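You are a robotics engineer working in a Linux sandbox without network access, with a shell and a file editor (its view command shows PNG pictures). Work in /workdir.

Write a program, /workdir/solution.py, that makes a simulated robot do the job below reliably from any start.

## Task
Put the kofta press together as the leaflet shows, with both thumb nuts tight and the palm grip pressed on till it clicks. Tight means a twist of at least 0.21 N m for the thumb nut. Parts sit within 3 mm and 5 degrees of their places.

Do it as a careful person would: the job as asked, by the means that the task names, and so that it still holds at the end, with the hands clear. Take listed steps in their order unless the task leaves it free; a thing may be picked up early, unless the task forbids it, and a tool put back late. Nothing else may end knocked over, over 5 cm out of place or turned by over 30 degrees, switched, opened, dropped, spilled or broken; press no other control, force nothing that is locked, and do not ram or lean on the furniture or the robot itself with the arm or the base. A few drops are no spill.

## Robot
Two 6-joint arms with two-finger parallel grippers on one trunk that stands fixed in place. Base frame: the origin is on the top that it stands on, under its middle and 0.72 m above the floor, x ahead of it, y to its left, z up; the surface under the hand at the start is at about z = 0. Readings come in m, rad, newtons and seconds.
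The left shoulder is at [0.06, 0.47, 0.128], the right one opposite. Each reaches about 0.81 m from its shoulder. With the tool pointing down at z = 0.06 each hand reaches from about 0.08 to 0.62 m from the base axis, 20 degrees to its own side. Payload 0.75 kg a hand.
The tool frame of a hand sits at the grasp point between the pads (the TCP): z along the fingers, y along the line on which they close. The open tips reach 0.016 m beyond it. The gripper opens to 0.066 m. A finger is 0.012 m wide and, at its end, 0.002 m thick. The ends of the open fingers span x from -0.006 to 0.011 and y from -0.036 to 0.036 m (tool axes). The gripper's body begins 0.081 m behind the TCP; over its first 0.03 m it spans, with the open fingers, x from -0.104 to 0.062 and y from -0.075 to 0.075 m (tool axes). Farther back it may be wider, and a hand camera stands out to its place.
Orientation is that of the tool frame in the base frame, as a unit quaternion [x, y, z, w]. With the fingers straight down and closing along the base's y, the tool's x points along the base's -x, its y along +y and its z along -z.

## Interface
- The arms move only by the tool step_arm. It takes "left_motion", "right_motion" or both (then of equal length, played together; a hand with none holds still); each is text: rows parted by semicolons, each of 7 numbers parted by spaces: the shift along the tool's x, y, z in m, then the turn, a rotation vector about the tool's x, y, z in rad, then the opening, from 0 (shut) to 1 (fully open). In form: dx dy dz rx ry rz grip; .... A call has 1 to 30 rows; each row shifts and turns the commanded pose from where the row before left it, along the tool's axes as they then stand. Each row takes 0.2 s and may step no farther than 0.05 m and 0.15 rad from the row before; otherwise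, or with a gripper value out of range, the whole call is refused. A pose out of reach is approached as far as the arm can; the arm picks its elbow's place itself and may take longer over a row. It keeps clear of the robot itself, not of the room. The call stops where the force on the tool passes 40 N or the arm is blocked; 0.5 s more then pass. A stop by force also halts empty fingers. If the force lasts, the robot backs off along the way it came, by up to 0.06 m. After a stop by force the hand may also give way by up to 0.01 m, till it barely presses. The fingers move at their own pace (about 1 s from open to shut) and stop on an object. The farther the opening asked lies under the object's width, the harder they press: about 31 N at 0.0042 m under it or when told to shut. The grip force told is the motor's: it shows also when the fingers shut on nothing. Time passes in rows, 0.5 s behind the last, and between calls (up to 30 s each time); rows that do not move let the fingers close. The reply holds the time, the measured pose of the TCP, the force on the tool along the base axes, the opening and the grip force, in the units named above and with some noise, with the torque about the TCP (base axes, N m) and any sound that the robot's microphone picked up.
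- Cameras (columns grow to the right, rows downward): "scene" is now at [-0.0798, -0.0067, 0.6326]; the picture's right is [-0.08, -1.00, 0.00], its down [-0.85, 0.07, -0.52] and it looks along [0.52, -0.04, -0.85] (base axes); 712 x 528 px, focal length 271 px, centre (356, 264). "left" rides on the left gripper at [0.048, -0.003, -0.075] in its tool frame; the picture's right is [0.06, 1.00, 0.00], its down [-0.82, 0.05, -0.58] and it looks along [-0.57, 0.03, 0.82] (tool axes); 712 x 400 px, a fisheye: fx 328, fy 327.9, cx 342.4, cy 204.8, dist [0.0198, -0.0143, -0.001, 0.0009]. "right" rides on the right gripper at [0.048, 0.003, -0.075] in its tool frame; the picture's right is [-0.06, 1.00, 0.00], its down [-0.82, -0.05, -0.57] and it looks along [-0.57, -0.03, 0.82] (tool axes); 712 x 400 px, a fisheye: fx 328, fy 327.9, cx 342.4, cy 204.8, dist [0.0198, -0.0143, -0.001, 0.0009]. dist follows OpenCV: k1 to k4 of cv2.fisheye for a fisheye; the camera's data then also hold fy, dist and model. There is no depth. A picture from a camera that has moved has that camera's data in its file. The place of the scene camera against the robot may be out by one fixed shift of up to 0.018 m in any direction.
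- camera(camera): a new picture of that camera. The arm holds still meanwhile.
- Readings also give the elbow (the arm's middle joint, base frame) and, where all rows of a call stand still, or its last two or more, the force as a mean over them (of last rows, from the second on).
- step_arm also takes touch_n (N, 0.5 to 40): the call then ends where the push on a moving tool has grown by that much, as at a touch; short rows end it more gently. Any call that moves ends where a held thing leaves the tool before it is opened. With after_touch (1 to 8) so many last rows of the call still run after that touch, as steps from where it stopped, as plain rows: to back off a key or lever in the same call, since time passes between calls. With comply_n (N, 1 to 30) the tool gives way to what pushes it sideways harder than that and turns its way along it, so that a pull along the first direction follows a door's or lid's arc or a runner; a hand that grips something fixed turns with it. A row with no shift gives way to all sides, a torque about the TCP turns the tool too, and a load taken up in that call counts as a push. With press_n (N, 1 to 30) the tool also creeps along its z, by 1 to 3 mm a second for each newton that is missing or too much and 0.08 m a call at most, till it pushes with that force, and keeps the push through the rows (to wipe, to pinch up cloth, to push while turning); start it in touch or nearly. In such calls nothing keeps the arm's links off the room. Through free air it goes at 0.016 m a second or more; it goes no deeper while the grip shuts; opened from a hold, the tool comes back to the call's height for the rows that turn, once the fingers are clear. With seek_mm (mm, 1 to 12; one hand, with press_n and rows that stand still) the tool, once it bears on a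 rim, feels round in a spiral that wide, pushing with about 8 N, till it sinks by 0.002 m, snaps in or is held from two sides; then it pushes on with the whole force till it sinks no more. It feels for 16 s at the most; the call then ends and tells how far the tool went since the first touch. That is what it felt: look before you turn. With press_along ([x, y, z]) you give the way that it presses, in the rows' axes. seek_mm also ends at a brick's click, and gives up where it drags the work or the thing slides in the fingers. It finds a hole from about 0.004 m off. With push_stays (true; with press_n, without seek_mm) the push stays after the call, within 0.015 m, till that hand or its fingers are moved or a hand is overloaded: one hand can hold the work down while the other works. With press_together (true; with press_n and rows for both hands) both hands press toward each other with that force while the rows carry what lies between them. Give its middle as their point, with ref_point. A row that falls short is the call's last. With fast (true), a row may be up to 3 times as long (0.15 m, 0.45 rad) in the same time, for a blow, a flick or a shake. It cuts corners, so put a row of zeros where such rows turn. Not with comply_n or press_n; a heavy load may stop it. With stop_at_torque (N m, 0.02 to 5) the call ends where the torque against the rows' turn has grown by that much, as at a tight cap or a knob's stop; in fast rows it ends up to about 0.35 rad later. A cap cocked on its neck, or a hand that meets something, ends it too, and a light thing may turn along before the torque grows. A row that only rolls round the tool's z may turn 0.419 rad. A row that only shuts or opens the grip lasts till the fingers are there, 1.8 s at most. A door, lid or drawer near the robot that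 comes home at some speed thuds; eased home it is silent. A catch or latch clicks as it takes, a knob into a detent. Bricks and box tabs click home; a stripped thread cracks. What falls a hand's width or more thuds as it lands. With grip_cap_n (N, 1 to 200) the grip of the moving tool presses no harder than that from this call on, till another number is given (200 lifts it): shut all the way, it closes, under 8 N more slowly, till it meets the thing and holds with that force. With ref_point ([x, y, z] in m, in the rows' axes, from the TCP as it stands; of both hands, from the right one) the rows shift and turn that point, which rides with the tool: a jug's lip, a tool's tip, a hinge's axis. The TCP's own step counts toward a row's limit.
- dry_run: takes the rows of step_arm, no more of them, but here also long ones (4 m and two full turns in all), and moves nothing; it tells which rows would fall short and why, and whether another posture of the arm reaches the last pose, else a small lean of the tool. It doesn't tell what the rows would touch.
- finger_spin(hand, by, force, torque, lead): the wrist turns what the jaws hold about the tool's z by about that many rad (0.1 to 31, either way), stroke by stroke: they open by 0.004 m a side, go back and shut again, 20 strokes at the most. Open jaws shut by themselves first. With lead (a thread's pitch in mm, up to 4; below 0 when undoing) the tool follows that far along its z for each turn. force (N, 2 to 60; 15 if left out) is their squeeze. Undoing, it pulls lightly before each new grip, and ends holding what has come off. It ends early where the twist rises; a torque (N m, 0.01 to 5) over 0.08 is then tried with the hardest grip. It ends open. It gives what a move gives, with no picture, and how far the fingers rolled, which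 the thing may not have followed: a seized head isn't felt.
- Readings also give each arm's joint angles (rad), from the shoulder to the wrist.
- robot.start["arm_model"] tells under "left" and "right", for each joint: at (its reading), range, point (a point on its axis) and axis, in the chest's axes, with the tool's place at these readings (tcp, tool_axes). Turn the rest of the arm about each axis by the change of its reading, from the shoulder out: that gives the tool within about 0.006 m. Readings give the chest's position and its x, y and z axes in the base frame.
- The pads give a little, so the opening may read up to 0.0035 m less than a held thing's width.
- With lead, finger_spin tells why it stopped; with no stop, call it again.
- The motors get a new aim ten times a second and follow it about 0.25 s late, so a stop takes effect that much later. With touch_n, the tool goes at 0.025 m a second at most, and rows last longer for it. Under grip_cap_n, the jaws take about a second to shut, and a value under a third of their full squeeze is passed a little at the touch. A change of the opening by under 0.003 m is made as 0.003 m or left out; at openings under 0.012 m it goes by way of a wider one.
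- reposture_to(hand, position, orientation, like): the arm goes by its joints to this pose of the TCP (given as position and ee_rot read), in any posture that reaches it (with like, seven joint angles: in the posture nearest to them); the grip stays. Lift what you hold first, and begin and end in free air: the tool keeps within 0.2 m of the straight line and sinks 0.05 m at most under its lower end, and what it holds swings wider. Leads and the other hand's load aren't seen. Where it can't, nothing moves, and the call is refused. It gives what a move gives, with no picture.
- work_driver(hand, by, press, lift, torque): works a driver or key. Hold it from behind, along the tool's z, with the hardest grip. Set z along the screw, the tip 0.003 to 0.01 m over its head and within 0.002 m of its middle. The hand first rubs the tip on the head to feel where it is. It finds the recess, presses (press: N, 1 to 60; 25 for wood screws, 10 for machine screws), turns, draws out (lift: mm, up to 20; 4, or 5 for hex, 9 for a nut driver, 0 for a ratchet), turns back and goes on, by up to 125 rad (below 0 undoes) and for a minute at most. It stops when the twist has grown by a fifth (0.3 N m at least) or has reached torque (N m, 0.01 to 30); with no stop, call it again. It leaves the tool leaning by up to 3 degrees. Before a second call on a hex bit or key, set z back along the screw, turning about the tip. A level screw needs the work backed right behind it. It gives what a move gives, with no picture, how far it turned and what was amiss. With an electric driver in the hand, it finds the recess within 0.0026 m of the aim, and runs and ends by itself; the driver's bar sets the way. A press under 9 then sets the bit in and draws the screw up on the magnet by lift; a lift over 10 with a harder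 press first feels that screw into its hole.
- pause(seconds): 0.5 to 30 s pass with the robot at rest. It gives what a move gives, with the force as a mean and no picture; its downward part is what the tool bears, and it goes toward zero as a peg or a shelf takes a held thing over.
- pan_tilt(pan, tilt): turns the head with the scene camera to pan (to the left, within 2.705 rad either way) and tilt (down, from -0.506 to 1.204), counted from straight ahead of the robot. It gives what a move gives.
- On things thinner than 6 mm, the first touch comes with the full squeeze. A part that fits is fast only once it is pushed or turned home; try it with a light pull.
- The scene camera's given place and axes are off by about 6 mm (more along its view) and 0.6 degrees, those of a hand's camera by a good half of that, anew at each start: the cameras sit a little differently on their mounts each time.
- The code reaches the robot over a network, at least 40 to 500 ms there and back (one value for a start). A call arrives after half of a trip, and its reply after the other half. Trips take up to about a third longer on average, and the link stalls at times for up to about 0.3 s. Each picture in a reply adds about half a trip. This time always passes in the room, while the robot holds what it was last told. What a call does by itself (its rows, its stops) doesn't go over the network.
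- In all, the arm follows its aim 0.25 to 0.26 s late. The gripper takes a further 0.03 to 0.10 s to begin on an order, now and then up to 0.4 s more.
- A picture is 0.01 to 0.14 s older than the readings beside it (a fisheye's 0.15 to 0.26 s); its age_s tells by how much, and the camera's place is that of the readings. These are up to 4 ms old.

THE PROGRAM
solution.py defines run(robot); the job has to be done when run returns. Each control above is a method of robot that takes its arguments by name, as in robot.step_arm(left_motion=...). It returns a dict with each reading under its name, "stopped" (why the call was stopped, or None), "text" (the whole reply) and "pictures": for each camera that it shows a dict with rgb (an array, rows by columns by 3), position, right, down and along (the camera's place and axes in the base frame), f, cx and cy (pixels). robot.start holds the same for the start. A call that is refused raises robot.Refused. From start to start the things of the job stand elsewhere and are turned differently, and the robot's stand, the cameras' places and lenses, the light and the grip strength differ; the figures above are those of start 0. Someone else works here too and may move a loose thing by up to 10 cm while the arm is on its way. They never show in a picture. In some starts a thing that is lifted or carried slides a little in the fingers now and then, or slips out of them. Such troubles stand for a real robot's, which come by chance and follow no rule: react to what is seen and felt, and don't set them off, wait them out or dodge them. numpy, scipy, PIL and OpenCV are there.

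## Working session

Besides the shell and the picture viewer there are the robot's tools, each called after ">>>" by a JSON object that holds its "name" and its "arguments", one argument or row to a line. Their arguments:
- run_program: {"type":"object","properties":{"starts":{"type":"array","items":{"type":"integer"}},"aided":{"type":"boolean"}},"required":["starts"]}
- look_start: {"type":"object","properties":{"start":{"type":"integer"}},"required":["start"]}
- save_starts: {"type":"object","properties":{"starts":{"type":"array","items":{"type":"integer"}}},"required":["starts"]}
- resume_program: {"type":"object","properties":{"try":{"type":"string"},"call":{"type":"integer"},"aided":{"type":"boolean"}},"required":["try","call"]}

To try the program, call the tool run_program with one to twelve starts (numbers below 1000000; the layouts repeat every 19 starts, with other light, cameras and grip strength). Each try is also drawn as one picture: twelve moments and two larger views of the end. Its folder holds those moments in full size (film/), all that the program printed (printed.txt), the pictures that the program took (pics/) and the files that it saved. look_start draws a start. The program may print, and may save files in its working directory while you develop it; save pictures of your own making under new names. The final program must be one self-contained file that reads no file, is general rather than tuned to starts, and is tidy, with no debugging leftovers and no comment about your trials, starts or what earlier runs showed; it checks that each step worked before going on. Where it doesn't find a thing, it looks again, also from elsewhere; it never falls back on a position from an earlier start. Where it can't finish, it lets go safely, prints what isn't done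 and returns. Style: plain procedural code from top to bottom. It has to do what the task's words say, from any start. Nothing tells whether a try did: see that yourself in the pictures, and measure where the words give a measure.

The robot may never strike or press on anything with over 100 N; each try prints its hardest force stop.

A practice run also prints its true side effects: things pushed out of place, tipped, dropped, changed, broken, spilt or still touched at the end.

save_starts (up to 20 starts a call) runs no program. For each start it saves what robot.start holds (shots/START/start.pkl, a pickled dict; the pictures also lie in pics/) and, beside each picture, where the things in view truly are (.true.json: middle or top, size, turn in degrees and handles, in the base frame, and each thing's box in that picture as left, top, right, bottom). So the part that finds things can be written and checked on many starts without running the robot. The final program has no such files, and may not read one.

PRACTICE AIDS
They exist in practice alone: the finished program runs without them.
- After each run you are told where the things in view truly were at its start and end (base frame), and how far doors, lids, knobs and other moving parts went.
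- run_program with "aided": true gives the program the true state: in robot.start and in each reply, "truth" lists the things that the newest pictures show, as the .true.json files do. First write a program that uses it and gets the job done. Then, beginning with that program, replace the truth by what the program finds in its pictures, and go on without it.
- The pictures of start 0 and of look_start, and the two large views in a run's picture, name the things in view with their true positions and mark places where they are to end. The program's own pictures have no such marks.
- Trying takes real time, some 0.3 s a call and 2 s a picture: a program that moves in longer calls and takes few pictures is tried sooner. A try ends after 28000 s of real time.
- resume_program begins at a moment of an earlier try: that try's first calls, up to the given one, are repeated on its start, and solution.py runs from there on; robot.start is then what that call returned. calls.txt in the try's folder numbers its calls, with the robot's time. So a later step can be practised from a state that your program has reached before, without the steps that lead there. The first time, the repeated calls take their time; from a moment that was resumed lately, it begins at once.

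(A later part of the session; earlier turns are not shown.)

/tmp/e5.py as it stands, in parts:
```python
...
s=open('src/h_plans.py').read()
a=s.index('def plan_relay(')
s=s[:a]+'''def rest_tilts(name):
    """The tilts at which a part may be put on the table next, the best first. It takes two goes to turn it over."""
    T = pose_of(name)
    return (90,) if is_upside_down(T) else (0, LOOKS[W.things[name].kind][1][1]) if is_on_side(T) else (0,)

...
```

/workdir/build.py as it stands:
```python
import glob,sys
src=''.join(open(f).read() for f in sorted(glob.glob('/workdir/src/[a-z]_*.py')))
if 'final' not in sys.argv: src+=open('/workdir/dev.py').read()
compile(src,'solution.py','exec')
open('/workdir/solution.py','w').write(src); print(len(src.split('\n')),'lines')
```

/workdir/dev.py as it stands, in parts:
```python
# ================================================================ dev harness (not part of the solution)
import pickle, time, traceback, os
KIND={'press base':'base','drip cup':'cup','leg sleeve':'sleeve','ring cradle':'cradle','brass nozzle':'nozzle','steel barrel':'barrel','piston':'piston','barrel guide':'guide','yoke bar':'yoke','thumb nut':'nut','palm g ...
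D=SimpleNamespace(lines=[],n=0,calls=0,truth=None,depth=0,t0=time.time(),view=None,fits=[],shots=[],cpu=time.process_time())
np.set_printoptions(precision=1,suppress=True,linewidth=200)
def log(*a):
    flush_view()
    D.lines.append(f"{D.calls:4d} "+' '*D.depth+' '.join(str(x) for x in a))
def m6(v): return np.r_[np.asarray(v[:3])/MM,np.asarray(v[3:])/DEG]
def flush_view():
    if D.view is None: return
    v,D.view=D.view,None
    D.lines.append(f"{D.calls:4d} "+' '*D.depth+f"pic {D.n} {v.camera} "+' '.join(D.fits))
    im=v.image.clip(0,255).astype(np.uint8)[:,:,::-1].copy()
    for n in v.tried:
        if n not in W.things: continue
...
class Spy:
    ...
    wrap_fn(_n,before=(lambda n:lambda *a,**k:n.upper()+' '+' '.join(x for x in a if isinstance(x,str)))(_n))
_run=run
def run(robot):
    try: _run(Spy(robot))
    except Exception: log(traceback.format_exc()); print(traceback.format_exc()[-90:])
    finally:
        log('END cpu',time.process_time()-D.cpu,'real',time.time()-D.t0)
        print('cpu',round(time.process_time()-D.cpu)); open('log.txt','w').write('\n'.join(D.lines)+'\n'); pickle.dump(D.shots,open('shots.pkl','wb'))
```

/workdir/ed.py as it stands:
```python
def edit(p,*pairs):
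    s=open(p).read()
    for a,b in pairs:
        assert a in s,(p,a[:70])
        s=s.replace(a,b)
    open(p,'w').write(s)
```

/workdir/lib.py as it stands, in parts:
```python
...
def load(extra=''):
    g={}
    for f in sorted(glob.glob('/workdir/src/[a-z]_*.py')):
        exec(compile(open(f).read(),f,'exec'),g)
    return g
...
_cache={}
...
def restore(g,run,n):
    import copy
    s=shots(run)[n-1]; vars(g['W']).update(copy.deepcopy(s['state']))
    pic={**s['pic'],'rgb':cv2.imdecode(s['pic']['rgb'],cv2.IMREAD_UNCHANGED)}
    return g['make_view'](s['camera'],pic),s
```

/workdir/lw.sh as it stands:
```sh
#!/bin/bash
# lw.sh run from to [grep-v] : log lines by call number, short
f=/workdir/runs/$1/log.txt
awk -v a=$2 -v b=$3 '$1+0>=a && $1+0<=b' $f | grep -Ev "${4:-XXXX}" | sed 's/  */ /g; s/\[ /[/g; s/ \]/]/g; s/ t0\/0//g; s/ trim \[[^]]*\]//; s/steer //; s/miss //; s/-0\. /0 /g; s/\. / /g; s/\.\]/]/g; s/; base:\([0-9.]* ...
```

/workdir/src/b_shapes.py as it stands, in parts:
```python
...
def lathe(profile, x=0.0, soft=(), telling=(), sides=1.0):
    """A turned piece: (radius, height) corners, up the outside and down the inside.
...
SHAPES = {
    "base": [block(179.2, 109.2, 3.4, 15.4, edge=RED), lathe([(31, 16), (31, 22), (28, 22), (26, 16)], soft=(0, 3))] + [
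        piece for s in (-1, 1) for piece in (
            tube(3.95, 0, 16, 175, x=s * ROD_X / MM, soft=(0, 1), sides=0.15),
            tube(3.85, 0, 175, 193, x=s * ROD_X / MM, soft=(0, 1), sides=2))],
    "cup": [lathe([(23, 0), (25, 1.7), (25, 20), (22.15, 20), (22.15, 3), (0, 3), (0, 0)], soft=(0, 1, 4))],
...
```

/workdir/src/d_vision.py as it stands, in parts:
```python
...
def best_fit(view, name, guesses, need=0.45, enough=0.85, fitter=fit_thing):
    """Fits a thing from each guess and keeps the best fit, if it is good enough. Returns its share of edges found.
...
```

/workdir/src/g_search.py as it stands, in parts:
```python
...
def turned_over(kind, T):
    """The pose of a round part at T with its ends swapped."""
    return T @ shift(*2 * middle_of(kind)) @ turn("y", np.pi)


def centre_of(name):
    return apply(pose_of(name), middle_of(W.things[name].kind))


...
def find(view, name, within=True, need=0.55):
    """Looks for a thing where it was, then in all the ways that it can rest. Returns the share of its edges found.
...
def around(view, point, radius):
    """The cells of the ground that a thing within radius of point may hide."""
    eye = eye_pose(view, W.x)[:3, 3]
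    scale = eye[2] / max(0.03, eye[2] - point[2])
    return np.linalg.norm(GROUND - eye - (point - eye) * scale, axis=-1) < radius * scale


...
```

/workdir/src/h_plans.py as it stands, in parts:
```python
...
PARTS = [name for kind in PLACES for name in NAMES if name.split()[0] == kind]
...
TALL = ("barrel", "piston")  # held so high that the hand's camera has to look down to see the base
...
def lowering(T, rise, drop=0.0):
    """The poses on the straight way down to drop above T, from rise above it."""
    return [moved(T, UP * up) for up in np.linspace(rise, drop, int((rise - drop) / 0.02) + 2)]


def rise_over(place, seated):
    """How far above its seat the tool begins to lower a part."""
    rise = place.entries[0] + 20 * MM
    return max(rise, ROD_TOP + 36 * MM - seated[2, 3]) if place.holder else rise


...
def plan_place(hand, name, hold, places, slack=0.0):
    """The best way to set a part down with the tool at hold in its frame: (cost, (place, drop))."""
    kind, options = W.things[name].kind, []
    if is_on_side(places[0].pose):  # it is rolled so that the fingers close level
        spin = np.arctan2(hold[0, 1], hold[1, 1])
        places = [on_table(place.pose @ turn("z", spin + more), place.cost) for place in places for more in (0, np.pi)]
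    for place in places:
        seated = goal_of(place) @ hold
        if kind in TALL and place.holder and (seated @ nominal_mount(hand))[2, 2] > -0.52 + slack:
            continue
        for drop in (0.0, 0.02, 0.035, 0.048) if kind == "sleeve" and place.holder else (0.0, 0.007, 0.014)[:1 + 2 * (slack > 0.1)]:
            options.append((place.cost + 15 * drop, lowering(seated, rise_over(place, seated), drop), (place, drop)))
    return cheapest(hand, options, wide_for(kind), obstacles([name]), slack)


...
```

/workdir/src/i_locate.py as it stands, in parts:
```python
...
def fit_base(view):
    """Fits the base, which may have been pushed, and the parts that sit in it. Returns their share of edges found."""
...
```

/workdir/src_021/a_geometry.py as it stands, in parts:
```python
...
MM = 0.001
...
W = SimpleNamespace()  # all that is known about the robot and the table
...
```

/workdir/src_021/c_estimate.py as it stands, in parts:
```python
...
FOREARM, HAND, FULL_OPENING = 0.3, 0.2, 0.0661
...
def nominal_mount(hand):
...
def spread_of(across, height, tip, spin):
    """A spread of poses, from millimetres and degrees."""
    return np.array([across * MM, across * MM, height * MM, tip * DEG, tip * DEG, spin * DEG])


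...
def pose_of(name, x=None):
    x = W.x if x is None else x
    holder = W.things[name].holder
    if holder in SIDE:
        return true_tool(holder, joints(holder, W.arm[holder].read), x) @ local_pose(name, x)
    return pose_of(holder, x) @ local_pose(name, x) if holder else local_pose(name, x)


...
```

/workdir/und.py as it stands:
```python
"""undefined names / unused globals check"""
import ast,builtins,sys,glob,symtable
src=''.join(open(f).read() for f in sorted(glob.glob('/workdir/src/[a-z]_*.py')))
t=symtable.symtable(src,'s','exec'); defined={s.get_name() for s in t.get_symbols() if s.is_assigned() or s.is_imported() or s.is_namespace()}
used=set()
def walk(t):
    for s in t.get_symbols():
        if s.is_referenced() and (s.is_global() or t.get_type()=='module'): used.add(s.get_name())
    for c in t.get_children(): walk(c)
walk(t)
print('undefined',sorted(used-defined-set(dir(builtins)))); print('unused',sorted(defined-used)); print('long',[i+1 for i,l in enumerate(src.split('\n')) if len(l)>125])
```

```bash
cd /workdir && python - <<'E'
from ed import edit
edit('src/h_plans.py',
('''        if kind in TALL and place.holder and (seated @ nominal_mount(hand))[2, 2] > -0.52 + slack:
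            continue
        for drop in (0.0, 0.02, 0.035, 0.048) if kind == "sleeve" and place.holder else (0.0, 0.007, 0.014)[:1 + 2 * (slack > 0.1)]:
            options.append((place.cost + 15 * drop, lowering(seated, rise_over(place, seated), drop), (place, drop)))
''','''        downward = -(seated @ nominal_mount(hand))[2, 2] if place.holder else 1.0  # how well the camera faces the base
        if kind in TALL and downward < 0.52 - slack:
            continue
        drops = (0, 20, 35, 48) if kind == "sleeve" and place.holder else (0, 7, 14) if slack > 0.1 else (0,)
        for drop in np.array(drops) * MM:
            options.append((place.cost + 15 * drop + 8 * max(0, 0.25 - downward),
                            lowering(seated, rise_over(place, seated), drop), (place, drop)))
'''))
E
cat t18.py; ./lw.sh 022_start10 622 660 steer 170 | head -30;  ./lw.sh 022_start10 805 850 steer 170 | head -30
```

```text
"""check_way_up margins on recorded locate views"""
import sys,re,time,glob,numpy as np,collections
from lib import *
g=load(); W=g['W']; globals().update({k:v for k,v in g.items() if k[0]!='_'})
res=collections.defaultdict(list)
for run in sys.argv[1:]:
  L=open(f'runs/{run}/log.txt').read().split('\n'); name=None
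  for l in L:
    m=re.search(r'LOCATE (.*)',l)
    if m and 'BASE' not in l: name=m.group(1).strip(); continue
    m=re.search(r' pic (\d+) (left|right)',l)
    if m and name and name.split()[0] in UPSIDE_DOWN_HANDICAP:
        n=int(m.group(1)); v,s=restore(g,run,n); W.fitted=[]
        if name in W.things and W.things[name].holder is None:
            point=centre_of(name); fit_base(v); sh=find(v,name,around(v,point,0.13))
            if sh>0.55:
                k=W.things[name].kind; T=pose_of(name); keep=W.x,W.P,W.things,W.slot
                a=best_fit(v,name,[(0,0*SHIFTED)],0.1); W.x,W.P,W.things,W.slot=keep
                b=best_fit(v,name,[(0,(turned_over(k,T),spread_of(3,.3,.1,3)))],0.1)
                res[k].append(f"{100*(a-b):.0f}"+('' if T[2,2]>0.9 else f"[{run[4:]}:{n} t{lean(T)/DEG:.0f}]")+(f"({run[4:]}:{n} {a:.2f})" if a-b<0.05-UPSIDE_DOWN_HANDICAP[k] else ''))
        name=None
  lib_cache=__import__('lib')._cache.clear()
for k,v in res.items(): print(k,' '.join(v))
 622 pic 129 right guide:0.76 e[-3 -4 -1];
 626 grip 0 -> 52.9 30.8N
 628 pic 130 right guide:0.87 e[-3 -5 0] t0/1 L[-0.2 0 0 -0.1 -0.2 -0];
 628 SET_DOWN right
 629 >> step_arm ['stopped in row 10 (right hand): the held thing left the tool; the commanded pose is now the measured one']
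 629 TROUBLE the right arm was stopped on its way: stopped in row 10 (right hand): the held thing left the tool; the commanded pose is now the measured one
 629 TROUBLE the right arm was stopped on its way: stopped in row 10 (right hand): the held thing left the tool; the commanded pose is now the measured one
 629 RECOVER 
 632 grip 0 -> 0.0 20.9N
 633 grip 12 -> 12.0 0.1N
 634 LOCATE_BASE 
 635 travel right [252.4 -209.7 273.8] tilt 0 [0.6 3.1 -1.8]
 636 pic 131 right base:0.74 e[-1 -3 0]; guide:none;
 636 REVIEW_TABLE 
 638 travel right [270 -560 340] tilt 10 [2.6 0.6 -0.1]
 639 pic 132 scene base:0.81 e[-1 -3 0]; guide:0.94 e[0 -4 0];
 639 ASSEMBLE guide
 639 LOCATE guide
 640 travel right [429.8 -408 129.2] tilt 0 [-1.7 -1.1 0.3]
 641 pic 133 right base:0.85 e[-1 -3 0]; guide:0.00 e[0 -4 0]; guide:0.74 e[-2 -5 -1]; guide:0.74 e[-2 -5 -1];
 641 PICK guide right tilt 10 q=[0.2 0.5 1.5 0 1.3 -0.1] cpu 155 real 1415
 642 travel right [494.6 -400.2 55.7] tilt 10 [2.1 -1.3 0.9]
 643 pic 134 right guide:0.75 e[-2 -5 0];
 646 pic 135 right guide:0.73 e[-2 -5 0];
 650 grip 0 -> 54.8 30.9N
 652 pic 136 right guide:0.83 e[-2 -4 0] t0/1 L[0 0 0.1 0.1 -0.5 0.1];
 652 SET_DOWN right
 653 travel right [310.9 -141.7 249.5] tilt 11 [0.1 -0.7 4.5]
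 654 pic 137 right guide:0.84 e[-2 -3 0] t1/1 L[0.1 0 0.1 0.1 -0.2 0.1]; base:0.84
 657 pic 138 right guide:0.85 e[-2 -2 0] L[0.1 0 0.1 0.1 -0.2 0.1]; base:0.80
 806 pic 170 right nut 2:0.89 e[-2 -4 0];
 810 grip 0 -> 28.3 31.1N
 811 >> step_arm ['stopped in row 6 (right hand): the held thing left the tool; the commanded pose is now the measured one']
 811 TROUBLE the right arm was stopped: stopped in row 6 (right hand): the held thing left the tool; the commanded pose is now the measured one
 811 TROUBLE the right arm was stopped: stopped in row 6 (right hand): the held thing left the tool; the commanded pose is now the measured one
 811 RECOVER 
 814 grip 0 -> 0.0 24.2N
 815 grip 12 -> 12.0 0.0N
 816 LOCATE_BASE 
 818 travel right [251.9 -209.9 273.8] tilt 0 [2.6 0.6 1.6]
 819 pic 171 right base:0.81 e[-1 -3 0]; nut 2:none;
 819 REVIEW_TABLE 
 821 travel right [270 -560 340] tilt 10 [5.3 0.4 1.3]
 822 pic 172 scene base:0.80 e[-1 -3 0]; nut 2:0.95 e[-1 -2 0];
 822 ASSEMBLE nut 2
 822 LOCATE nut 2
 823 travel right [477.2 -275.7 127.7] tilt 0 [-0.4 -3 1.3]
 824 pic 173 right base:0.88 e[-1 -3 0]; nut 2:0.81 e[-1 -4 0]; nut 2:0.81 e[-1 -4 0];
 824 PICK nut 2 right tilt 20 q=[0.4 0.5 1.6 0.1 0.7 -0.2] cpu 190 real 1806
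 825 travel right [519.2 -263 53] tilt 20 [0.1 -1.4 -1]
 826 pic 174 right nut 2:0.95 e[-2 -4 0];
 829 pic 175 right nut 2:0.95 e[-2 -4 0];
 833 grip 0 -> 27.1 31.3N
 835 pic 176 right nut 2:0.95 e[-2 -4 0] t1/1 L[0.1 0 -0.4 0 0 0.1];
 835 SET_DOWN right
 836 travel right [350.9 -99.4 232.9] tilt 20 [0.4 -1.8 2.1]
 837 pic 177 right nut 2:0.95 e[-2 -3 0] t1/1 L[0 -0.1 -0.4 0 -0.3 -0]; base:0.85
 840 pic 178 right nut 2:0.96 e[-2 -2 0] L[0 0 -0.3 -0.1 -0.3 0.1]; base:0.91
 842 pic 179 right nut 2:0.95 e[-2 -3 0] L[0 0 -0.3 -0.1 -0.3 0.1]; base:0.90
 842 LOWER right
```

```bash
cd /workdir && cat > t32.py <<'E'
"""upright against inverted cup on recorded locate views"""
import sys,re,time,glob,os,copy,numpy as np,collections
from lib import *
import lib
g=load(); W=g['W']; globals().update({k:v for k,v in g.items() if k[0]!='_'})
cache=[]
for d in sorted(glob.glob('runs/02[12]_start*')):
  run=os.path.basename(d)
  if not os.path.exists(d+'/log.txt'): continue
  L=open(f'runs/{run}/log.txt').read().split('\n'); name=None
  for l in L:
    m=re.search(r'LOCATE (.*)',l)
    if m and 'BASE' not in l: name=m.group(1).strip(); continue
    m=re.search(r' pic (\d+) (left|right)',l)
    if m and name=='cup':
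        n=int(m.group(1)); v,s=restore(g,run,n); W.fitted=[]
        if name in W.things and W.things[name].holder is None:
            point=centre_of(name); fit_base(v); sh=find(v,name,around(v,point,0.13))
            if sh>0.55:
                del v.__dict__['lit']; v.__dict__.pop('colours',None)
                cache.append((run,n,v,copy.deepcopy({k:x for k,x in vars(W).items() if k!='table'})))
        name=None
        break
  lib._cache.clear()
pickle.dump([(r,n,vars(v),st) for r,n,v,st in cache],open('runs/cups.pkl','wb'))
print(len(cache),[f'{r}:{n}:cup' for r,n,_,_ in cache[:10]])
E
cat > t33.py <<'E'
import sys,copy,numpy as np
from lib import *
g=load(); W=g['W']; globals().update({k:v for k,v in g.items() if k[0]!='_'})
cache=[(r,n,SimpleNamespace(**v),st) for r,n,v,st in pickle.load(open('runs/cups.pkl','rb'))]
for r,n,v,st in cache: v.lit=v.free
for prof,soft,telling in eval(sys.argv[1]):
    SHAPES['cup']=[lathe(prof,soft=soft,telling=telling)]; A=[];B=[]
    for r,n,v,st in cache:
        vars(W).update(copy.deepcopy(st)); T=pose_of('cup'); keep=W.x,W.P,W.things,W.slot
        A.append(best_fit(v,'cup',[(0,(T,spread_of(3,.3,.1,3)))],0.1)); W.x,W.P,W.things,W.slot=keep
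        B.append(best_fit(v,'cup',[(0,(turned_over('cup',T),spread_of(3,.3,.1,3)))],0.1))
    A,B=np.array(A),np.array(B); print(prof[3:5],soft,telling,'\n up',np.sort((100*A).astype(int)),'\n margin',np.sort((100*(A-B)).astype(int)))
E
export OMP_NUM_THREADS=1; python t32.py && python t33.py "[([(23, 0), (25, 1.7), (25, 20), (22.15, 20), (22.15, 3), (0, 3), (0, 0)],s,t) for s,t in (((0,1,4),()),((0,1,4),(3,)),((0,1),(4,)),((0,1),(3,4)))]"
```

```text
24 ['021_start0:12:cup', '021_start1:15:cup', '021_start12:15:cup', '021_start13:11:cup', '021_start14:15:cup', '021_start3:16:cup', '021_start4:17:cup', '021_start5:15:cup', '021_start6:14:cup', '021_start7:13:cup']
[(22.15, 20), (22.15, 3)] (0, 1, 4) () 
 up [89 92 93 94 94 94 95 95 95 95 95 96 96 96 96 96 97 97 97 97 97 97 97 98] 
 margin [-1 -1 -1 -1 -1 -1 -1  0  0  0  0  0  0  0  0  0  0  0  0  0  0  1  1  2]
[(22.15, 20), (22.15, 3)] (0, 1, 4) (3,) 
 up [91 93 94 94 94 95 95 95 95 95 96 96 96 96 97 97 97 97 97 97 97 97 97 98] 
 margin [-1 -1 -1 -1  0  0  0  0  0  0  0  0  0  0  0  0  0  0  0  1  1  1  1  3]
[(22.15, 20), (22.15, 3)] (0, 1) (4,) 
 up [77 81 82 82 82 82 83 84 85 86 86 86 87 87 87 88 88 88 88 89 89 89 90 90] 
 margin [-15 -13 -12 -12 -12 -11 -11 -10 -10 -10  -9  -9  -9  -9  -9  -9  -9  -8
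  -8  -7  -7  -6  -6  -6]
[(22.15, 20), (22.15, 3)] (0, 1) (3, 4) 
 up [84 86 86 86 86 87 87 89 89 89 89 90 90 90 90 90 91 91 91 91 91 92 92 92] 
 margin [-10  -9  -8  -8  -8  -7  -7  -7  -7  -6  -6  -6  -6  -6  -6  -5  -5  -5
  -5  -5  -4  -4  -4  -3]
```

```bash
cd /workdir && python - <<'E'
from ed import edit
edit('dev.py',
('''            flush_view()
            r=getattr(s.r,k)(**a); D.calls+=1
''','''            flush_view()
            dropped=False
            if k=='step_arm' and D.dropping:
                key=D.dropping+'_motion'; rows=a[key].split('; '); n=int(D.rng.uniform(0.1,0.9)*len(rows))
                wide=min(1,(W.arm[D.dropping].opening+0.006)/FULL_OPENING)
                a[key]='; '.join(rows[:n]+[x.rsplit(' ',1)[0]+f' {wide:.3f}' for x in rows[n:n+3]]); D.dropping=None; dropped=True
            r=getattr(s.r,k)(**a); D.calls+=1
            if dropped: r=dict(r,stopped='TEST DROP'); log('TEST DROP at',np.round(r[key[:-7]+'_position'],3))
'''),
('''_run=run
''','''D.dropping=None; D.drops=[]
_follow=follow
def follow(hand,path):
    arm=W.arm[hand]
    if arm.held in D.drops: D.drops.remove(arm.held); D.dropping=hand
    return _follow(hand,path)
_run=run
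'''),
('''    try: _run(Spy(robot))
''','''    D.rng=np.random.default_rng(int(abs(robot.start['left_position'][0]*1e4)+abs(robot.start['right_position'][1]*1e7)))
    if DROPS: D.drops=[str(x) for x in D.rng.choice(PARTS,DROPS,replace=False)]; log('DROPS',D.drops)
    try: _run(Spy(robot))
'''),
('''import pickle, time, traceback, os
''','''import pickle, time, traceback, os
DROPS=4
'''))
E
python build.py && python und.py
```

```text
2222 lines
undefined []
unused ['run']
long [148, 1294, 1311, 1335, 1344, 1366, 1401, 1519]
```

>>> {"name": "run_program", "arguments": {
  "starts": [38,39,40,41,42,43,45,46,47,48,51,52],
  "aided": true
}}

```text
start 38: the program ran to its end; ended at 2376 s after 1144 calls; force stops 0; side effects: none; picture: runs/023_start38/film.png
truly, at the start (base frame, m): press base middle [0.343, 0.095, 0.096], turned 116.0 degrees; drip cup middle [0.478, -0.216, 0.01], turned -94.0 degrees; leg sleeve middle [0.366, 0.428, 0.025], turned 159.0 degrees; leg sleeve middle [0.298, 0.338, 0.037], turned -17.0 degrees; ring cradle middle [0.397, 0.3, 0.02], turned -73.0 degrees; brass nozzle middle [0.181, 0.136, 0.022], turned -52.0 degrees; steel barrel middle [0.229, -0.361, 0.04], turned -124.0 degrees; piston middle [0.327, -0.197, 0.066], turned -39.0 degrees; barrel guide middle [0.318, -0.085, 0.009], turned 175.0 degrees; yoke bar middle [0.483, 0.326, 0.02], turned -73.0 degrees; thumb nut middle [0.476, 0.066, 0.007], turned -165.0 degrees; thumb nut middle [0.238, -0.06, 0.007], turned -123.0 degrees; palm grip middle [0.501, 0.171, 0.014], turned 151.0 degrees; drying board middle [0.252, 0.364, 0.022], turned -77.0 degrees; wooden rest middle [0.435, 0.312, 0.008], turned -73.0 degrees
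truly, at the end (base frame, m): press base middle [0.31, 0.134, 0.096], turned 108.0 degrees; drip cup middle [0.31, 0.134, 0.026], turned -2.0 degrees; leg sleeve middle [0.291, 0.193, 0.041], turned -170.0 degrees; leg sleeve middle [0.329, 0.076, 0.041], turned 67.0 degrees; ring cradle middle [0.31, 0.134, 0.07], turned -72.0 degrees; brass nozzle middle [0.31, 0.134, 0.068], turned -19.0 degrees; steel barrel middle [0.31, 0.134, 0.118], turned -95.0 degrees; barrel guide middle [0.309, 0.133, 0.159], turned -40.0 degrees; yoke bar middle [0.31, 0.133, 0.172], turned -72.0 degrees; thumb nut middle [0.291, 0.193, 0.182], turned -30.0 degrees; thumb nut middle [0.329, 0.075, 0.184], turned 66.0 degrees; palm grip middle [0.31, 0.133, 0.212], turned 125.0 degrees; drying board middle [0.252, 0.364, 0.022], turned -77.0 degrees
Trouble: the right arm was stopped on its way: TEST DROP
Trouble: the barrel is not where it was
Trouble: the barrel is not where it was
Trouble: the right arm was stopped on its way: TEST DROP
Trouble: the left arm was stopped on its way: TEST DROP
Trouble: the left arm was stopped on its way: TEST DROP
The press is assembled.
cpu 296

start 39: the program ran to its end; ended at 2457 s after 1105 calls; force stops 1, the hardest at 46 N; side effects: none; picture: runs/023_start39/film.png
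truly, at the start (base frame, m): press base middle [0.412, -0.152, 0.096], turned -174.0 degrees; drip cup middle [0.214, -0.02, 0.01], turned -141.0 degrees; leg sleeve middle [0.318, 0.143, 0.025], turned 138.0 degrees; leg sleeve middle [0.354, 0.084, 0.025], turned -133.0 degrees; ring cradle middle [0.376, 0.288, 0.02], turned -77.0 degrees; brass nozzle middle [0.203, 0.296, 0.035], turned -133.0 degrees; steel barrel middle [0.244, 0.084, 0.04], turned 171.0 degrees; piston middle [0.225, -0.281, 0.066], turned -179.0 degrees; barrel guide middle [0.441, -0.294, 0.009], turned -26.0 degrees; yoke bar middle [0.464, 0.308, 0.02], turned -77.0 degrees; thumb nut middle [0.225, -0.156, 0.007], turned 79.0 degrees; thumb nut middle [0.296, 0.023, 0.007], turned 87.0 degrees; palm grip middle [0.028, -0.24, 0.014], turned -34.0 degrees; wooden rest middle [0.415, 0.297, 0.008], turned -77.0 degrees; drying board middle [0.188, 0.288, 0.022], turned -120.0 degrees; leaflet middle [0.624, 0.28, 0.133], turned -89.0 degrees
truly, at the end (base frame, m): press base middle [0.371, -0.165, 0.096], turned 177.0 degrees; drip cup middle [0.244, 0.019, 0.01], turned -121.0 degrees; leg sleeve middle [0.309, -0.162, 0.041], turned -25.0 degrees; leg sleeve middle [0.434, -0.168, 0.041], turned -148.0 degrees; ring cradle middle [0.371, -0.164, 0.07], turned 177.0 degrees; brass nozzle middle [0.371, -0.164, 0.068], turned 49.0 degrees; steel barrel middle [0.371, -0.164, 0.118], turned 122.0 degrees; piston middle [0.371, -0.164, 0.144], turned 177.0 degrees; barrel guide middle [0.371, -0.164, 0.159], turned 142.0 degrees; yoke bar middle [0.371, -0.164, 0.172], turned 177.0 degrees; thumb nut middle [0.433, -0.168, 0.182], turned 120.0 degrees; thumb nut middle [0.31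, -0.161, 0.184], turned -27.0 degrees; palm grip middle [0.371, -0.164, 0.212], turned -177.0 degrees; drying board middle [0.188, 0.288, 0.022], turned -120.0 degrees; wooden rest middle [0.416, 0.296, 0.008], turned -79.0 degrees
Trouble: the right arm was stopped on its way: TEST DROP
Trouble: the left arm was stopped: stopped in row 5 (left hand): the force on the tool passed its limit at 46 N (the readings are from after the stop); the commanded pose is now the measured one
Trouble: the right arm was stopped on its way: TEST DROP
Trouble: the left arm was stopped on its way: TEST DROP
Trouble: the right arm was stopped on its way: stopped in row 6 (right hand): the held thing left the tool; the commanded pose is now the measured one
Trouble: the right arm was stopped on its way: TEST DROP
The press is assembled.
cpu 310

start 40: the program ran to its end; ended at 1664 s after 710 calls; force stops 0; side effects: none; picture: runs/023_start40/film.png
truly, at the start (base frame, m): press base middle [0.286, -0.105, 0.096], turned 93.0 degrees; drip cup middle [0.449, 0.084, 0.01], turned 179.0 degrees; leg sleeve middle [0.055, 0.202, 0.025], turned -92.0 degrees; leg sleeve middle [0.414, -0.034, 0.025], turned -115.0 degrees; ring cradle middle [0.256, 0.248, 0.02], turned -71.0 degrees; brass nozzle middle [0.358, 0.077, 0.022], turned 81.0 degrees; steel barrel middle [0.167, -0.128, 0.04], turned -152.0 degrees; piston middle [0.498, -0.068, 0.066], turned 67.0 degrees; barrel guide middle [0.148, -0.343, 0.009], turned 7.0 degrees; yoke bar middle [0.341, 0.277, 0.02], turned -71.0 degrees; thumb nut middle [0.283, 0.088, 0.007], turned 68.0 degrees; thumb nut middle [0.336, -0.283, 0.007], turned -177.0 degrees; palm grip middle [0.153, -0.265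, 0.014], turned -104.0 degrees; wooden rest middle [0.294, 0.261, 0.008], turned -71.0 degrees; leaflet middle [0.616, 0.245, 0.133], turned -88.0 degrees; drying board middle [0.108, 0.232, 0.022], turned -76.0 degrees
truly, at the end (base frame, m): 
Trouble: the left arm was stopped on its way: TEST DROP
Trouble: the right arm was stopped on its way: stopped in row 9 (right hand): the held thing left the tool; the commanded pose is now the measured one
Trouble: the right arm was stopped on its way: TEST DROP
Trouble: the left arm was stopped on its way: TEST DROP
Trouble: no hand can take the yoke
Trouble: no hand can take the yoke
Trouble: no hand can take the yoke
Trouble: no hand can take the yoke
Trouble: no hand can take the yoke
Not done: fitting the yoke, fitting the nut, fitting the nut 2, tightening the nuts, pressing on the palm grip
cpu 241

start 41: the program ran to its end; ended at 3126 s after 1234 calls; force stops 0; side effects: press grip on the floor; picture: runs/023_start41/film.png
truly, at the start (base frame, m): press base middle [0.291, -0.099, 0.096], turned 70.0 degrees; drip cup middle [0.605, -0.152, 0.01], turned -73.0 degrees; leg sleeve middle [0.498, -0.037, 0.025], turned 113.0 degrees; leg sleeve middle [0.533, -0.101, 0.025], turned -157.0 degrees; ring cradle middle [0.431, 0.174, 0.02], turned -68.0 degrees; brass nozzle middle [0.173, 0.334, 0.022], turned -12.0 degrees; steel barrel middle [0.472, -0.321, 0.04], turned 87.0 degrees; piston middle [0.192, -0.275, 0.066], turned -57.0 degrees; barrel guide middle [0.297, -0.475, 0.009], turned -52.0 degrees; yoke bar middle [0.515, 0.207, 0.02], turned -68.0 degrees; thumb nut middle [0.469, -0.431, 0.007], turned 91.0 degrees; thumb nut middle [0.32, -0.32, 0.007],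 turned -108.0 degrees; palm grip middle [0.648, -0.372, 0.014], turned 145.0 degrees; drying board middle [0.255, 0.194, 0.022], turned -69.0 degrees; wooden rest middle [0.468, 0.189, 0.008], turned -68.0 degrees
truly, at the end (base frame, m): press base middle [0.291, -0.099, 0.096], turned 70.0 degrees; drip cup middle [0.291, -0.099, 0.026], turned 102.0 degrees; leg sleeve middle [0.312, -0.041, 0.041], turned 165.0 degrees; leg sleeve middle [0.27, -0.157, 0.041], turned -109.0 degrees; ring cradle middle [0.291, -0.099, 0.07], turned 70.0 degrees; brass nozzle middle [0.291, -0.099, 0.068], turned 16.0 degrees; steel barrel middle [0.291, -0.1, 0.118], turned 128.0 degrees; piston middle [0.291, -0.1, 0.144], turned -66.0 degrees; barrel guide middle [0.291, -0.099, 0.159], turned 7.0 degrees; yoke bar middle [0.291, -0.099, 0.172], turned -111.0 degrees; thumb nut middle [0.313, -0.041, 0.182], turned -110.0 degrees; thumb nut middle [0.27, -0.157, 0.184], turned 149.0 degrees
Trouble: the right arm was stopped on its way: TEST DROP
Trouble: the left arm was stopped on its way: TEST DROP
Trouble: the left arm was stopped on its way: TEST DROP
Trouble: the right arm was stopped: stopped in row 5 (right hand): the held thing left the tool; the commanded pose is now the measured one
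Trouble: the right arm was stopped on its way: stopped in row 1 (right hand): the held thing left the tool; the commanded pose is now the measured one
Trouble: the left arm was stopped: stopped in row 5 (left hand): the held thing left the tool; the commanded pose is now the measured one
Trouble: the right arm was stopped on its way: TEST DROP
Trouble: the grip is not where it was
Trouble: the grip is not where it was
Trouble: the grip is not where it was
Trouble: the grip is not where it was
Trouble: the grip is not where it was
Not done: pressing on the palm grip
cpu 337

start 42: the program ran to its end; ended at 1936 s after 1036 calls; force stops 0; side effects: none; picture: runs/023_start42/film.png
truly, at the start (base frame, m): press base middle [0.393, 0.051, 0.096], turned -22.0 degrees; drip cup middle [0.622, -0.056, 0.01], turned 154.0 degrees; leg sleeve middle [0.237, 0.046, 0.025], turned -179.0 degrees; leg sleeve middle [0.199, 0.335, 0.037], turned -40.0 degrees; ring cradle middle [0.441, 0.296, 0.02], turned -97.0 degrees; brass nozzle middle [0.229, 0.123, 0.022], turned -77.0 degrees; steel barrel middle [0.461, -0.461, 0.04], turned 4.0 degrees; piston middle [0.386, -0.15, 0.066], turned -116.0 degrees; barrel guide middle [0.391, -0.299, 0.009], turned -115.0 degrees; yoke bar middle [0.53, 0.285, 0.02], turned -97.0 degrees; thumb nut middle [0.178, -0.071, 0.007], turned 162.0 degrees; thumb nut middle [0.546, -0.278, 0.007], turned 2.0 degrees; palm grip middle [0.525, -0.112, 0.014], turned 40.0 degrees; drying board middle [0.255, 0.323, 0.022], turned -56.0 degrees; wooden rest middle [0.481, 0.291, 0.008], turned -97.0 degrees; leaflet middle [0.687, 0.324, 0.133], turned -89.0 degrees
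truly, at the end (base frame, m): press base middle [0.352, 0.116, 0.096], turned 10.0 degrees; drip cup middle [0.352, 0.116, 0.026], turned -162.0 degrees; leg sleeve middle [0.291, 0.105, 0.041], turned -133.0 degrees; ring cradle middle [0.351, 0.116, 0.07], turned -170.0 degrees; brass nozzle middle [0.351, 0.116, 0.068], turned -50.0 degrees; steel barrel middle [0.351, 0.117, 0.118], turned -133.0 degrees; piston middle [0.351, 0.116, 0.144], turned -58.0 degrees; barrel guide middle [0.351, 0.117, 0.16], turned -167.0 degrees; yoke bar middle [0.351, 0.117, 0.172], turned -170.0 degrees; thumb nut middle [0.291, 0.105, 0.184], turned -153.0 degrees; thumb nut middle [0.413, 0.127, 0.182], turned 6.0 degrees; palm grip middle [0.351, 0.116, 0.212], turned 40.0 degrees; drying board middle [0.255, 0.323, 0.022], turned -56.0 degrees
Trouble: the left arm was stopped on its way: TEST DROP
Trouble: the right arm was stopped on its way: TEST DROP
Trouble: the left arm was stopped on its way: TEST DROP
Trouble: the left arm was stopped on its way: TEST DROP
The press is assembled.
cpu 255

start 43: the program ran to its end; ended at 674 s after 273 calls; force stops 0; side effects: none; picture: runs/023_start43/film.png
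truly, at the start (base frame, m): press base middle [0.415, 0.064, 0.096], turned -90.0 degrees; drip cup middle [0.487, -0.112, 0.01], turned -152.0 degrees; leg sleeve middle [0.469, 0.473, 0.025], turned -41.0 degrees; leg sleeve middle [0.289, -0.007, 0.025], turned 71.0 degrees; ring cradle middle [0.438, 0.326, 0.02], turned -89.0 degrees; brass nozzle middle [0.25, 0.171, 0.022], turned -62.0 degrees; steel barrel middle [0.567, -0.011, 0.04], turned 34.0 degrees; piston middle [0.612, -0.225, 0.066], turned 63.0 degrees; barrel guide middle [0.415, -0.295, 0.009], turned -116.0 degrees; yoke bar middle [0.528, 0.327, 0.02], turned -89.0 degrees; thumb nut middle [0.259, 0.046, 0.007], turned 152.0 degrees; thumb nut middle [0.426, -0.208, 0.007], turned 101.0 degrees; palm grip middle [0.191, -0.262, 0.014], turned -67.0 degrees; wooden rest middle [0.478, 0.327, 0.008], turned -89.0 degrees; drying board middle [0.325, 0.39, 0.022], turned -90.0 degrees; leaflet middle [0.697, 0.464, 0.133], turned -86.0 degrees
truly, at the end (base frame, m): press base middle [0.373, 0.133, 0.096], turned -125.0 degrees; drip cup middle [0.373, 0.133, 0.026], turned -127.0 degrees; leg sleeve middle [0.487, 0.261, 0.009], turned -108.0 degrees; leg sleeve middle [0.337, 0.083, 0.041], turned 78.0 degrees; ring cradle middle [0.439, 0.326, 0.02], turned -89.0 degrees; brass nozzle middle [0.25, 0.171, 0.022], turned -62.0 degrees; steel barrel middle [0.567, -0.011, 0.04], turned 34.0 degrees; piston middle [0.612, -0.225, 0.066], turned 63.0 degrees; barrel guide middle [0.415, -0.295, 0.009], turned -116.0 degrees; yoke bar middle [0.529, 0.327, 0.02], turned -89.0 degrees; thumb nut middle [0.259, 0.046, 0.007], turned 152.0 degrees; thumb nut middle [0.426, -0.208, 0.007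], turned 101.0 degrees; palm grip middle [0.191, -0.262, 0.014], turned -67.0 degrees; drying board middle [0.325, 0.39, 0.022], turned -90.0 degrees
Trouble: the left arm was stopped on its way: TEST DROP
Trouble: no hand can take the sleeve 2
Trouble: no hand can take the sleeve 2
Trouble: no hand can take the sleeve 2
Trouble: no hand can take the sleeve 2
Trouble: no hand can take the sleeve 2
Not done: fitting the sleeve 2, fitting the cradle, fitting the nozzle, fitting the barrel, fitting the piston, fitting the guide, fitting the yoke, fitting the nut, fitting the nut 2, tightening the nuts, pressing on the palm grip
cpu 135

start 45: the program ran to its end; ended at 3169 s after 1442 calls; force stops 0; side effects: none; picture: runs/023_start45/film.png
truly, at the start (base frame, m): press base middle [0.226, -0.053, 0.096], turned -27.0 degrees; drip cup middle [0.537, -0.133, 0.01], turned -2.0 degrees; leg sleeve middle [0.294, 0.262, 0.037], turned -131.0 degrees; leg sleeve middle [0.241, 0.126, 0.025], turned 37.0 degrees; ring cradle middle [0.388, 0.307, 0.02], turned -98.0 degrees; brass nozzle middle [0.175, 0.361, 0.022], turned -117.0 degrees; steel barrel middle [0.311, -0.318, 0.04], turned 73.0 degrees; piston middle [0.333, 0.084, 0.066], turned 173.0 degrees; barrel guide middle [0.34, -0.213, 0.009], turned 172.0 degrees; yoke bar middle [0.478, 0.295, 0.02], turned -98.0 degrees; thumb nut middle [0.448, -0.18, 0.007], turned 174.0 degrees; thumb nut middle [0.615, -0.05, 0.007], turned -67.0 degrees; palm grip middle [0.421, 0.018, 0.014], turned 19.0 degrees; wooden rest middle [0.428, 0.301, 0.008], turned -98.0 degrees; drying board middle [0.279, 0.316, 0.022], turned -90.0 degrees; leaflet middle [0.682, 0.299, 0.133],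 turned -88.0 degrees
truly, at the end (base frame, m): press base middle [0.226, -0.055, 0.096], turned -28.0 degrees; drip cup middle [0.226, -0.055, 0.026], turned -73.0 degrees; leg sleeve middle [0.172, -0.026, 0.041], turned -36.0 degrees; leg sleeve middle [0.28, -0.085, 0.041], turned -16.0 degrees; ring cradle middle [0.226, -0.056, 0.07], turned -28.0 degrees; brass nozzle middle [0.227, -0.056, 0.068], turned -17.0 degrees; steel barrel middle [0.226, -0.056, 0.118], turned 151.0 degrees; barrel guide middle [0.226, -0.056, 0.159], turned -141.0 degrees; yoke bar middle [0.226, -0.056, 0.172], turned 152.0 degrees; thumb nut middle [0.281, -0.085, 0.183], turned 38.0 degrees; thumb nut middle [0.171, -0.026, 0.182], turned -179.0 degrees; palm grip middle [0.227, -0.056, 0.212], turned 25.0 degrees; drying board middle [0.279, 0.316, 0.022], turned -90.0 degrees; wooden rest middle [0.428, 0.301, 0.008], turned -98.0 degrees
Trouble: the right arm was stopped on its way: TEST DROP
Trouble: no hand can take the sleeve
Trouble: the sleeve can't be made out in the fingers
Trouble: the base is not where it was
Trouble: the left arm was stopped on its way: TEST DROP
Trouble: the left arm was stopped on its way: TEST DROP
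Trouble: the right arm was stopped on its way: TEST DROP
Trouble: the nuts don't get tight
The press is assembled.
cpu 417

start 46: the program ran to its end; ended at 2485 s after 1239 calls; force stops 0; side effects: none; picture: runs/023_start46/film.png
truly, at the start (base frame, m): press base middle [0.322, 0.005, 0.096], turned 141.0 degrees; drip cup middle [0.215, -0.171, 0.01], turned -30.0 degrees; leg sleeve middle [0.244, 0.365, 0.025], turned 119.0 degrees; leg sleeve middle [0.44, 0.136, 0.025], turned -24.0 degrees; ring cradle middle [0.289, 0.242, 0.02], turned -83.0 degrees; brass nozzle middle [0.058, 0.15, 0.022], turned -102.0 degrees; steel barrel middle [0.137, 0.04, 0.04], turned -158.0 degrees; piston middle [0.087, -0.168, 0.066], turned -15.0 degrees; barrel guide middle [0.228, -0.482, 0.009], turned 78.0 degrees; yoke bar middle [0.379, 0.253, 0.02], turned -83.0 degrees; thumb nut middle [0.342, -0.323, 0.007], turned -174.0 degrees; thumb nut middle [0.291, -0.14, 0.007], turned 52.0 degrees; palm grip middle [0.082, -0.331, 0.014], turned -34.0 degrees; wooden rest middle [0.329, 0.247, 0.008], turned -83.0 degrees; leaflet middle [0.576, 0.257, 0.133], turned -89.0 degrees; drying board middle [0.093, 0.238, 0.022], turned -62.0 degrees
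truly, at the end (base frame, m): press base middle [0.434, -0.183, 0.096], turned 125.0 degrees; drip cup middle [0.434, -0.183, 0.026], turned -99.0 degrees; leg sleeve middle [0.399, -0.132, 0.041], turned -133.0 degrees; leg sleeve middle [0.47, -0.233, 0.041], turned 12.0 degrees; ring cradle middle [0.434, -0.183, 0.07], turned -55.0 degrees; brass nozzle middle [0.435, -0.182, 0.068], turned 140.0 degrees; steel barrel middle [0.435, -0.183, 0.118], turned -96.0 degrees; piston middle [0.434, -0.182, 0.144], turned 62.0 degrees; barrel guide middle [0.434, -0.183, 0.159], turned -144.0 degrees; yoke bar middle [0.434, -0.183, 0.172], turned -55.0 degrees; thumb nut middle [0.399, -0.132, 0.182], turned 111.0 degrees; thumb nut middle [0.47, -0.233, 0.183], turned 126.0 degrees; palm grip middle [0.434, -0.183, 0.212], turned 35.0 degrees
Trouble: the cradle is not where it was
Trouble: the right arm was stopped on its way: TEST DROP
Trouble: the right arm was stopped on its way: TEST DROP
Trouble: the left arm was stopped on its way: TEST DROP
Trouble: the right arm was stopped on its way: TEST DROP
The press is assembled.
cpu 272

start 47: the program ran to its end; ended at 2208 s after 1118 calls; force stops 0; side effects: none; picture: runs/023_start47/film.png
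truly, at the start (base frame, m): press base middle [0.332, -0.094, 0.096], turned 175.0 degrees; drip cup middle [0.3, 0.094, 0.01], turned -160.0 degrees; leg sleeve middle [0.488, 0.385, 0.025], turned 160.0 degrees; leg sleeve middle [0.472, 0.02, 0.025], turned -122.0 degrees; ring cradle middle [0.463, 0.243, 0.02], turned -102.0 degrees; brass nozzle middle [0.211, 0.42, 0.022], turned 29.0 degrees; steel barrel middle [0.311, -0.227, 0.04], turned 157.0 degrees; piston middle [0.121, -0.296, 0.066], turned -54.0 degrees; barrel guide middle [0.455, -0.222, 0.009], turned 88.0 degrees; yoke bar middle [0.551, 0.225, 0.02], turned -102.0 degrees; thumb nut middle [0.581, -0.098, 0.007], turned -172.0 degrees; thumb nut middle [0.427, -0.334, 0.007], turned -123.0 degrees; palm grip middle [0.628, -0.197, 0.014], turned 167.0 degrees; drying board middle [0.24, 0.266, 0.022], turned -85.0 degrees; wooden rest middle [0.502, 0.235, 0.008], turned -102.0 degrees; leaflet middle [0.714, 0.234, 0.133], turned -94.0 degrees
truly, at the end (base frame, m): press base middle [0.332, -0.095, 0.096], turned 175.0 degrees; drip cup middle [0.332, -0.095, 0.026], turned -76.0 degrees; leg sleeve middle [0.271, -0.089, 0.041], turned 32.0 degrees; leg sleeve middle [0.394, -0.1, 0.041], turned -90.0 degrees; ring cradle middle [0.333, -0.095, 0.07], turned -5.0 degrees; brass nozzle middle [0.332, -0.095, 0.068], turned 122.0 degrees; steel barrel middle [0.333, -0.094, 0.118], turned 112.0 degrees; piston middle [0.333, -0.094, 0.144], turned 152.0 degrees; barrel guide middle [0.334, -0.094, 0.159], turned -157.0 degrees; yoke bar middle [0.333, -0.095, 0.172], turned 174.0 degrees; thumb nut middle [0.394, -0.1, 0.182], turned -88.0 degrees; thumb nut middle [0.271, -0.089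, 0.184], turned 143.0 degrees; palm grip middle [0.333, -0.094, 0.212], turned -168.0 degrees; drying board middle [0.24, 0.266, 0.022], turned -85.0 degrees
Trouble: the right arm was stopped on its way: TEST DROP
Trouble: the left arm was stopped on its way: TEST DROP
Trouble: the left arm was stopped on its way: stopped in row 6 (left hand): the held thing left the tool; the commanded pose is now the measured one
Trouble: the right arm was stopped on its way: TEST DROP
Trouble: the right arm was stopped on its way: TEST DROP
The press is assembled.
cpu 238

start 48: the program ran to its end; ended at 2031 s after 1105 calls; force stops 0; side effects: none; picture: runs/023_start48/film.png
truly, at the start (base frame, m): press base middle [0.361, -0.095, 0.096], turned 52.0 degrees; drip cup middle [0.326, -0.512, 0.01], turned -161.0 degrees; leg sleeve middle [0.485, 0.296, 0.025], turned -110.0 degrees; leg sleeve middle [0.597, -0.034, 0.025], turned 169.0 degrees; ring cradle middle [0.351, 0.156, 0.02], turned -97.0 degrees; brass nozzle middle [0.123, 0.045, 0.022], turned -41.0 degrees; steel barrel middle [0.58, -0.126, 0.04], turned 65.0 degrees; piston middle [0.618, -0.211, 0.066], turned -121.0 degrees; barrel guide middle [0.526, -0.542, 0.009], turned 60.0 degrees; yoke bar middle [0.44, 0.145, 0.02], turned -97.0 degrees; thumb nut middle [0.536, -0.243, 0.007], turned 19.0 degrees; thumb nut middle [0.227, -0.357, 0.007], turned -134.0 degrees; palm grip middle [0.546, 0.096, 0.014], turned 108.0 degrees; wooden rest middle [0.391, 0.151, 0.008], turned -97.0 degrees; drying board middle [0.2, 0.17, 0.022], turned -88.0 degrees; leaflet middle [0.726, 0.194, 0.133], turned -91.0 degrees
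truly, at the end (base frame, m): press base middle [0.308, -0.137, 0.096], turned 44.0 degrees; drip cup middle [0.309, -0.137, 0.026], turned -53.0 degrees; leg sleeve middle [0.353, -0.094, 0.041], turned 67.0 degrees; leg sleeve middle [0.264, -0.18, 0.041], turned 109.0 degrees; ring cradle middle [0.308, -0.138, 0.07], turned -136.0 degrees; brass nozzle middle [0.308, -0.137, 0.068], turned -58.0 degrees; steel barrel middle [0.308, -0.138, 0.118], turned 94.0 degrees; piston middle [0.308, -0.137, 0.144], turned -91.0 degrees; barrel guide middle [0.308, -0.137, 0.159], turned 133.0 degrees; yoke bar middle [0.308, -0.137, 0.172], turned -136.0 degrees; thumb nut middle [0.353, -0.093, 0.182], turned 49.0 degrees; thumb nut middle [0.264, -0.18, 0.184], turned 169.0 degrees; palm grip middle [0.308, -0.137, 0.212], turned 74.0 degrees
Trouble: the left arm was stopped on its way: TEST DROP
Trouble: the left arm was stopped on its way: TEST DROP
Trouble: the right arm was stopped on its way: TEST DROP
Trouble: the left arm was stopped on its way: TEST DROP
The press is assembled.
cpu 231

start 51: the program ran to its end; ended at 1525 s after 503 calls; force stops 0; side effects: none; picture: runs/023_start51/film.png
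truly, at the start (base frame, m): press base middle [0.347, -0.136, 0.096], turned 132.0 degrees; drip cup middle [0.232, -0.473, 0.01], turned 159.0 degrees; leg sleeve middle [0.263, 0.17, 0.009], turned -93.0 degrees; leg sleeve middle [0.321, 0.335, 0.009], turned 9.0 degrees; ring cradle middle [0.45, 0.192, 0.02], turned -76.0 degrees; brass nozzle middle [0.223, 0.134, 0.022], turned -93.0 degrees; steel barrel middle [0.264, -0.354, 0.04], turned 147.0 degrees; piston middle [0.471, -0.348, 0.066], turned 17.0 degrees; barrel guide middle [0.4, -0.574, 0.009], turned -134.0 degrees; yoke bar middle [0.537, 0.214, 0.02], turned -76.0 degrees; thumb nut middle [0.499, -0.225, 0.007], turned 105.0 degrees; thumb nut middle [0.522, -0.043, 0.007], turned -173.0 degrees; palm grip middle [0.619, -0.092, 0.014], turned 95.0 degrees; drying board middle [0.335, 0.185, 0.022], turned -88.0 degrees; wooden rest middle [0.489, 0.202, 0.008], turned -76.0 degrees; leaflet middle [0.713, 0.181, 0.133], turned -89.0 degrees
truly, at the end (base frame, m): press base middle [0.347, -0.136, 0.096], turned 132.0 degrees; drip cup middle [0.347, -0.136, 0.026], turned -107.0 degrees; leg sleeve middle [0.167, 0.054, 0.009], turned 64.0 degrees; leg sleeve middle [0.305, -0.089, 0.041], turned -131.0 degrees; ring cradle middle [0.45, 0.192, 0.02], turned -76.0 degrees; brass nozzle middle [0.223, 0.134, 0.022], turned -93.0 degrees; steel barrel middle [0.264, -0.354, 0.04], turned 147.0 degrees; piston middle [0.471, -0.348, 0.066], turned 17.0 degrees; barrel guide middle [0.4, -0.574, 0.009], turned -134.0 degrees; yoke bar middle [0.537, 0.214, 0.02], turned -76.0 degrees; thumb nut middle [0.499, -0.225, 0.007], turned 105.0 degrees; thumb nut middle [0.522, -0.043, 0.007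], turned -173.0 degrees; palm grip middle [0.619, -0.092, 0.014], turned 95.0 degrees
Trouble: the cup is not where it was
Trouble: no hand can take the sleeve 2
Trouble: the sleeve 2 is not where it was
Trouble: no hand can take the sleeve 2
Trouble: no hand can take the sleeve 2
Trouble: no hand can take the sleeve 2
Trouble: the left arm was stopped on its way: TEST DROP
Not done: fitting the sleeve 2, fitting the cradle, fitting the nozzle, fitting the barrel, fitting the piston, fitting the guide, fitting the yoke, fitting the nut, fitting the nut 2, tightening the nuts, pressing on the palm grip
cpu 181

start 52: the program ran to its end; ended at 570 s after 201 calls; force stops 0; side effects: none; picture: runs/023_start52/film.png
truly, at the start (base frame, m): press base middle [0.373, 0.043, 0.096], turned 105.0 degrees; drip cup middle [0.216, -0.122, 0.01], turned 136.0 degrees; leg sleeve middle [0.412, 0.388, 0.025], turned -139.0 degrees; leg sleeve middle [0.108, 0.074, 0.037], turned 134.0 degrees; ring cradle middle [0.267, 0.248, 0.02], turned -98.0 degrees; brass nozzle middle [0.038, 0.221, 0.021], turned 87.0 degrees; steel barrel middle [0.531, -0.071, 0.04], turned 134.0 degrees; piston middle [0.194, -0.224, 0.066], turned 5.0 degrees; barrel guide middle [0.299, -0.388, 0.009], turned 101.0 degrees; yoke bar middle [0.356, 0.236, 0.02], turned -98.0 degrees; thumb nut middle [0.256, -0.315, 0.007], turned 127.0 degrees; thumb nut middle [0.157, 0.008, 0.007], turned -3.0 degrees; palm grip middle [0.481, -0.237, 0.014], turned 99.0 degrees; wooden rest middle [0.307, 0.243, 0.008], turned -98.0 degrees; leaflet middle [0.616, 0.218, 0.133], turned -94.0 degrees; drying board middle [0.102, 0.185, 0.022], turned -108.0 degrees
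truly, at the end (base frame, m): press base middle [0.351, -0.083, 0.096], turned 159.0 degrees; drip cup middle [0.217, -0.109, 0.01], turned 140.0 degrees; leg sleeve middle [0.412, 0.388, 0.025], turned -139.0 degrees; leg sleeve middle [0.108, 0.074, 0.037], turned 134.0 degrees; ring cradle middle [0.267, 0.248, 0.02], turned -98.0 degrees; brass nozzle middle [0.038, 0.221, 0.021], turned 87.0 degrees; steel barrel middle [0.531, -0.071, 0.04], turned 134.0 degrees; piston middle [0.194, -0.224, 0.066], turned 5.0 degrees; barrel guide middle [0.299, -0.388, 0.009], turned 101.0 degrees; yoke bar middle [0.356, 0.236, 0.02], turned -98.0 degrees; thumb nut middle [0.256, -0.315, 0.007], turned 127.0 degrees; thumb nut middle [0.157, 0.008, 0.007], turned -3.0 degrees; palm grip middle [0.481, -0.237, 0.014], turned 99.0 degrees
Trouble: the right arm was stopped on its way: TEST DROP
Trouble: the cup is not where it was
Trouble: the cup is not between the fingers
Trouble: the cup is not between the fingers
Trouble: the cup is not where it was
Trouble: the cup is not between the fingers
Not done: fitting the cup, fitting the sleeve, fitting the sleeve 2, fitting the cradle, fitting the nozzle, fitting the barrel, fitting the piston, fitting the guide, fitting the yoke, fitting the nut, fitting the nut 2, tightening the nuts, pressing on the palm grip
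cpu 95
```

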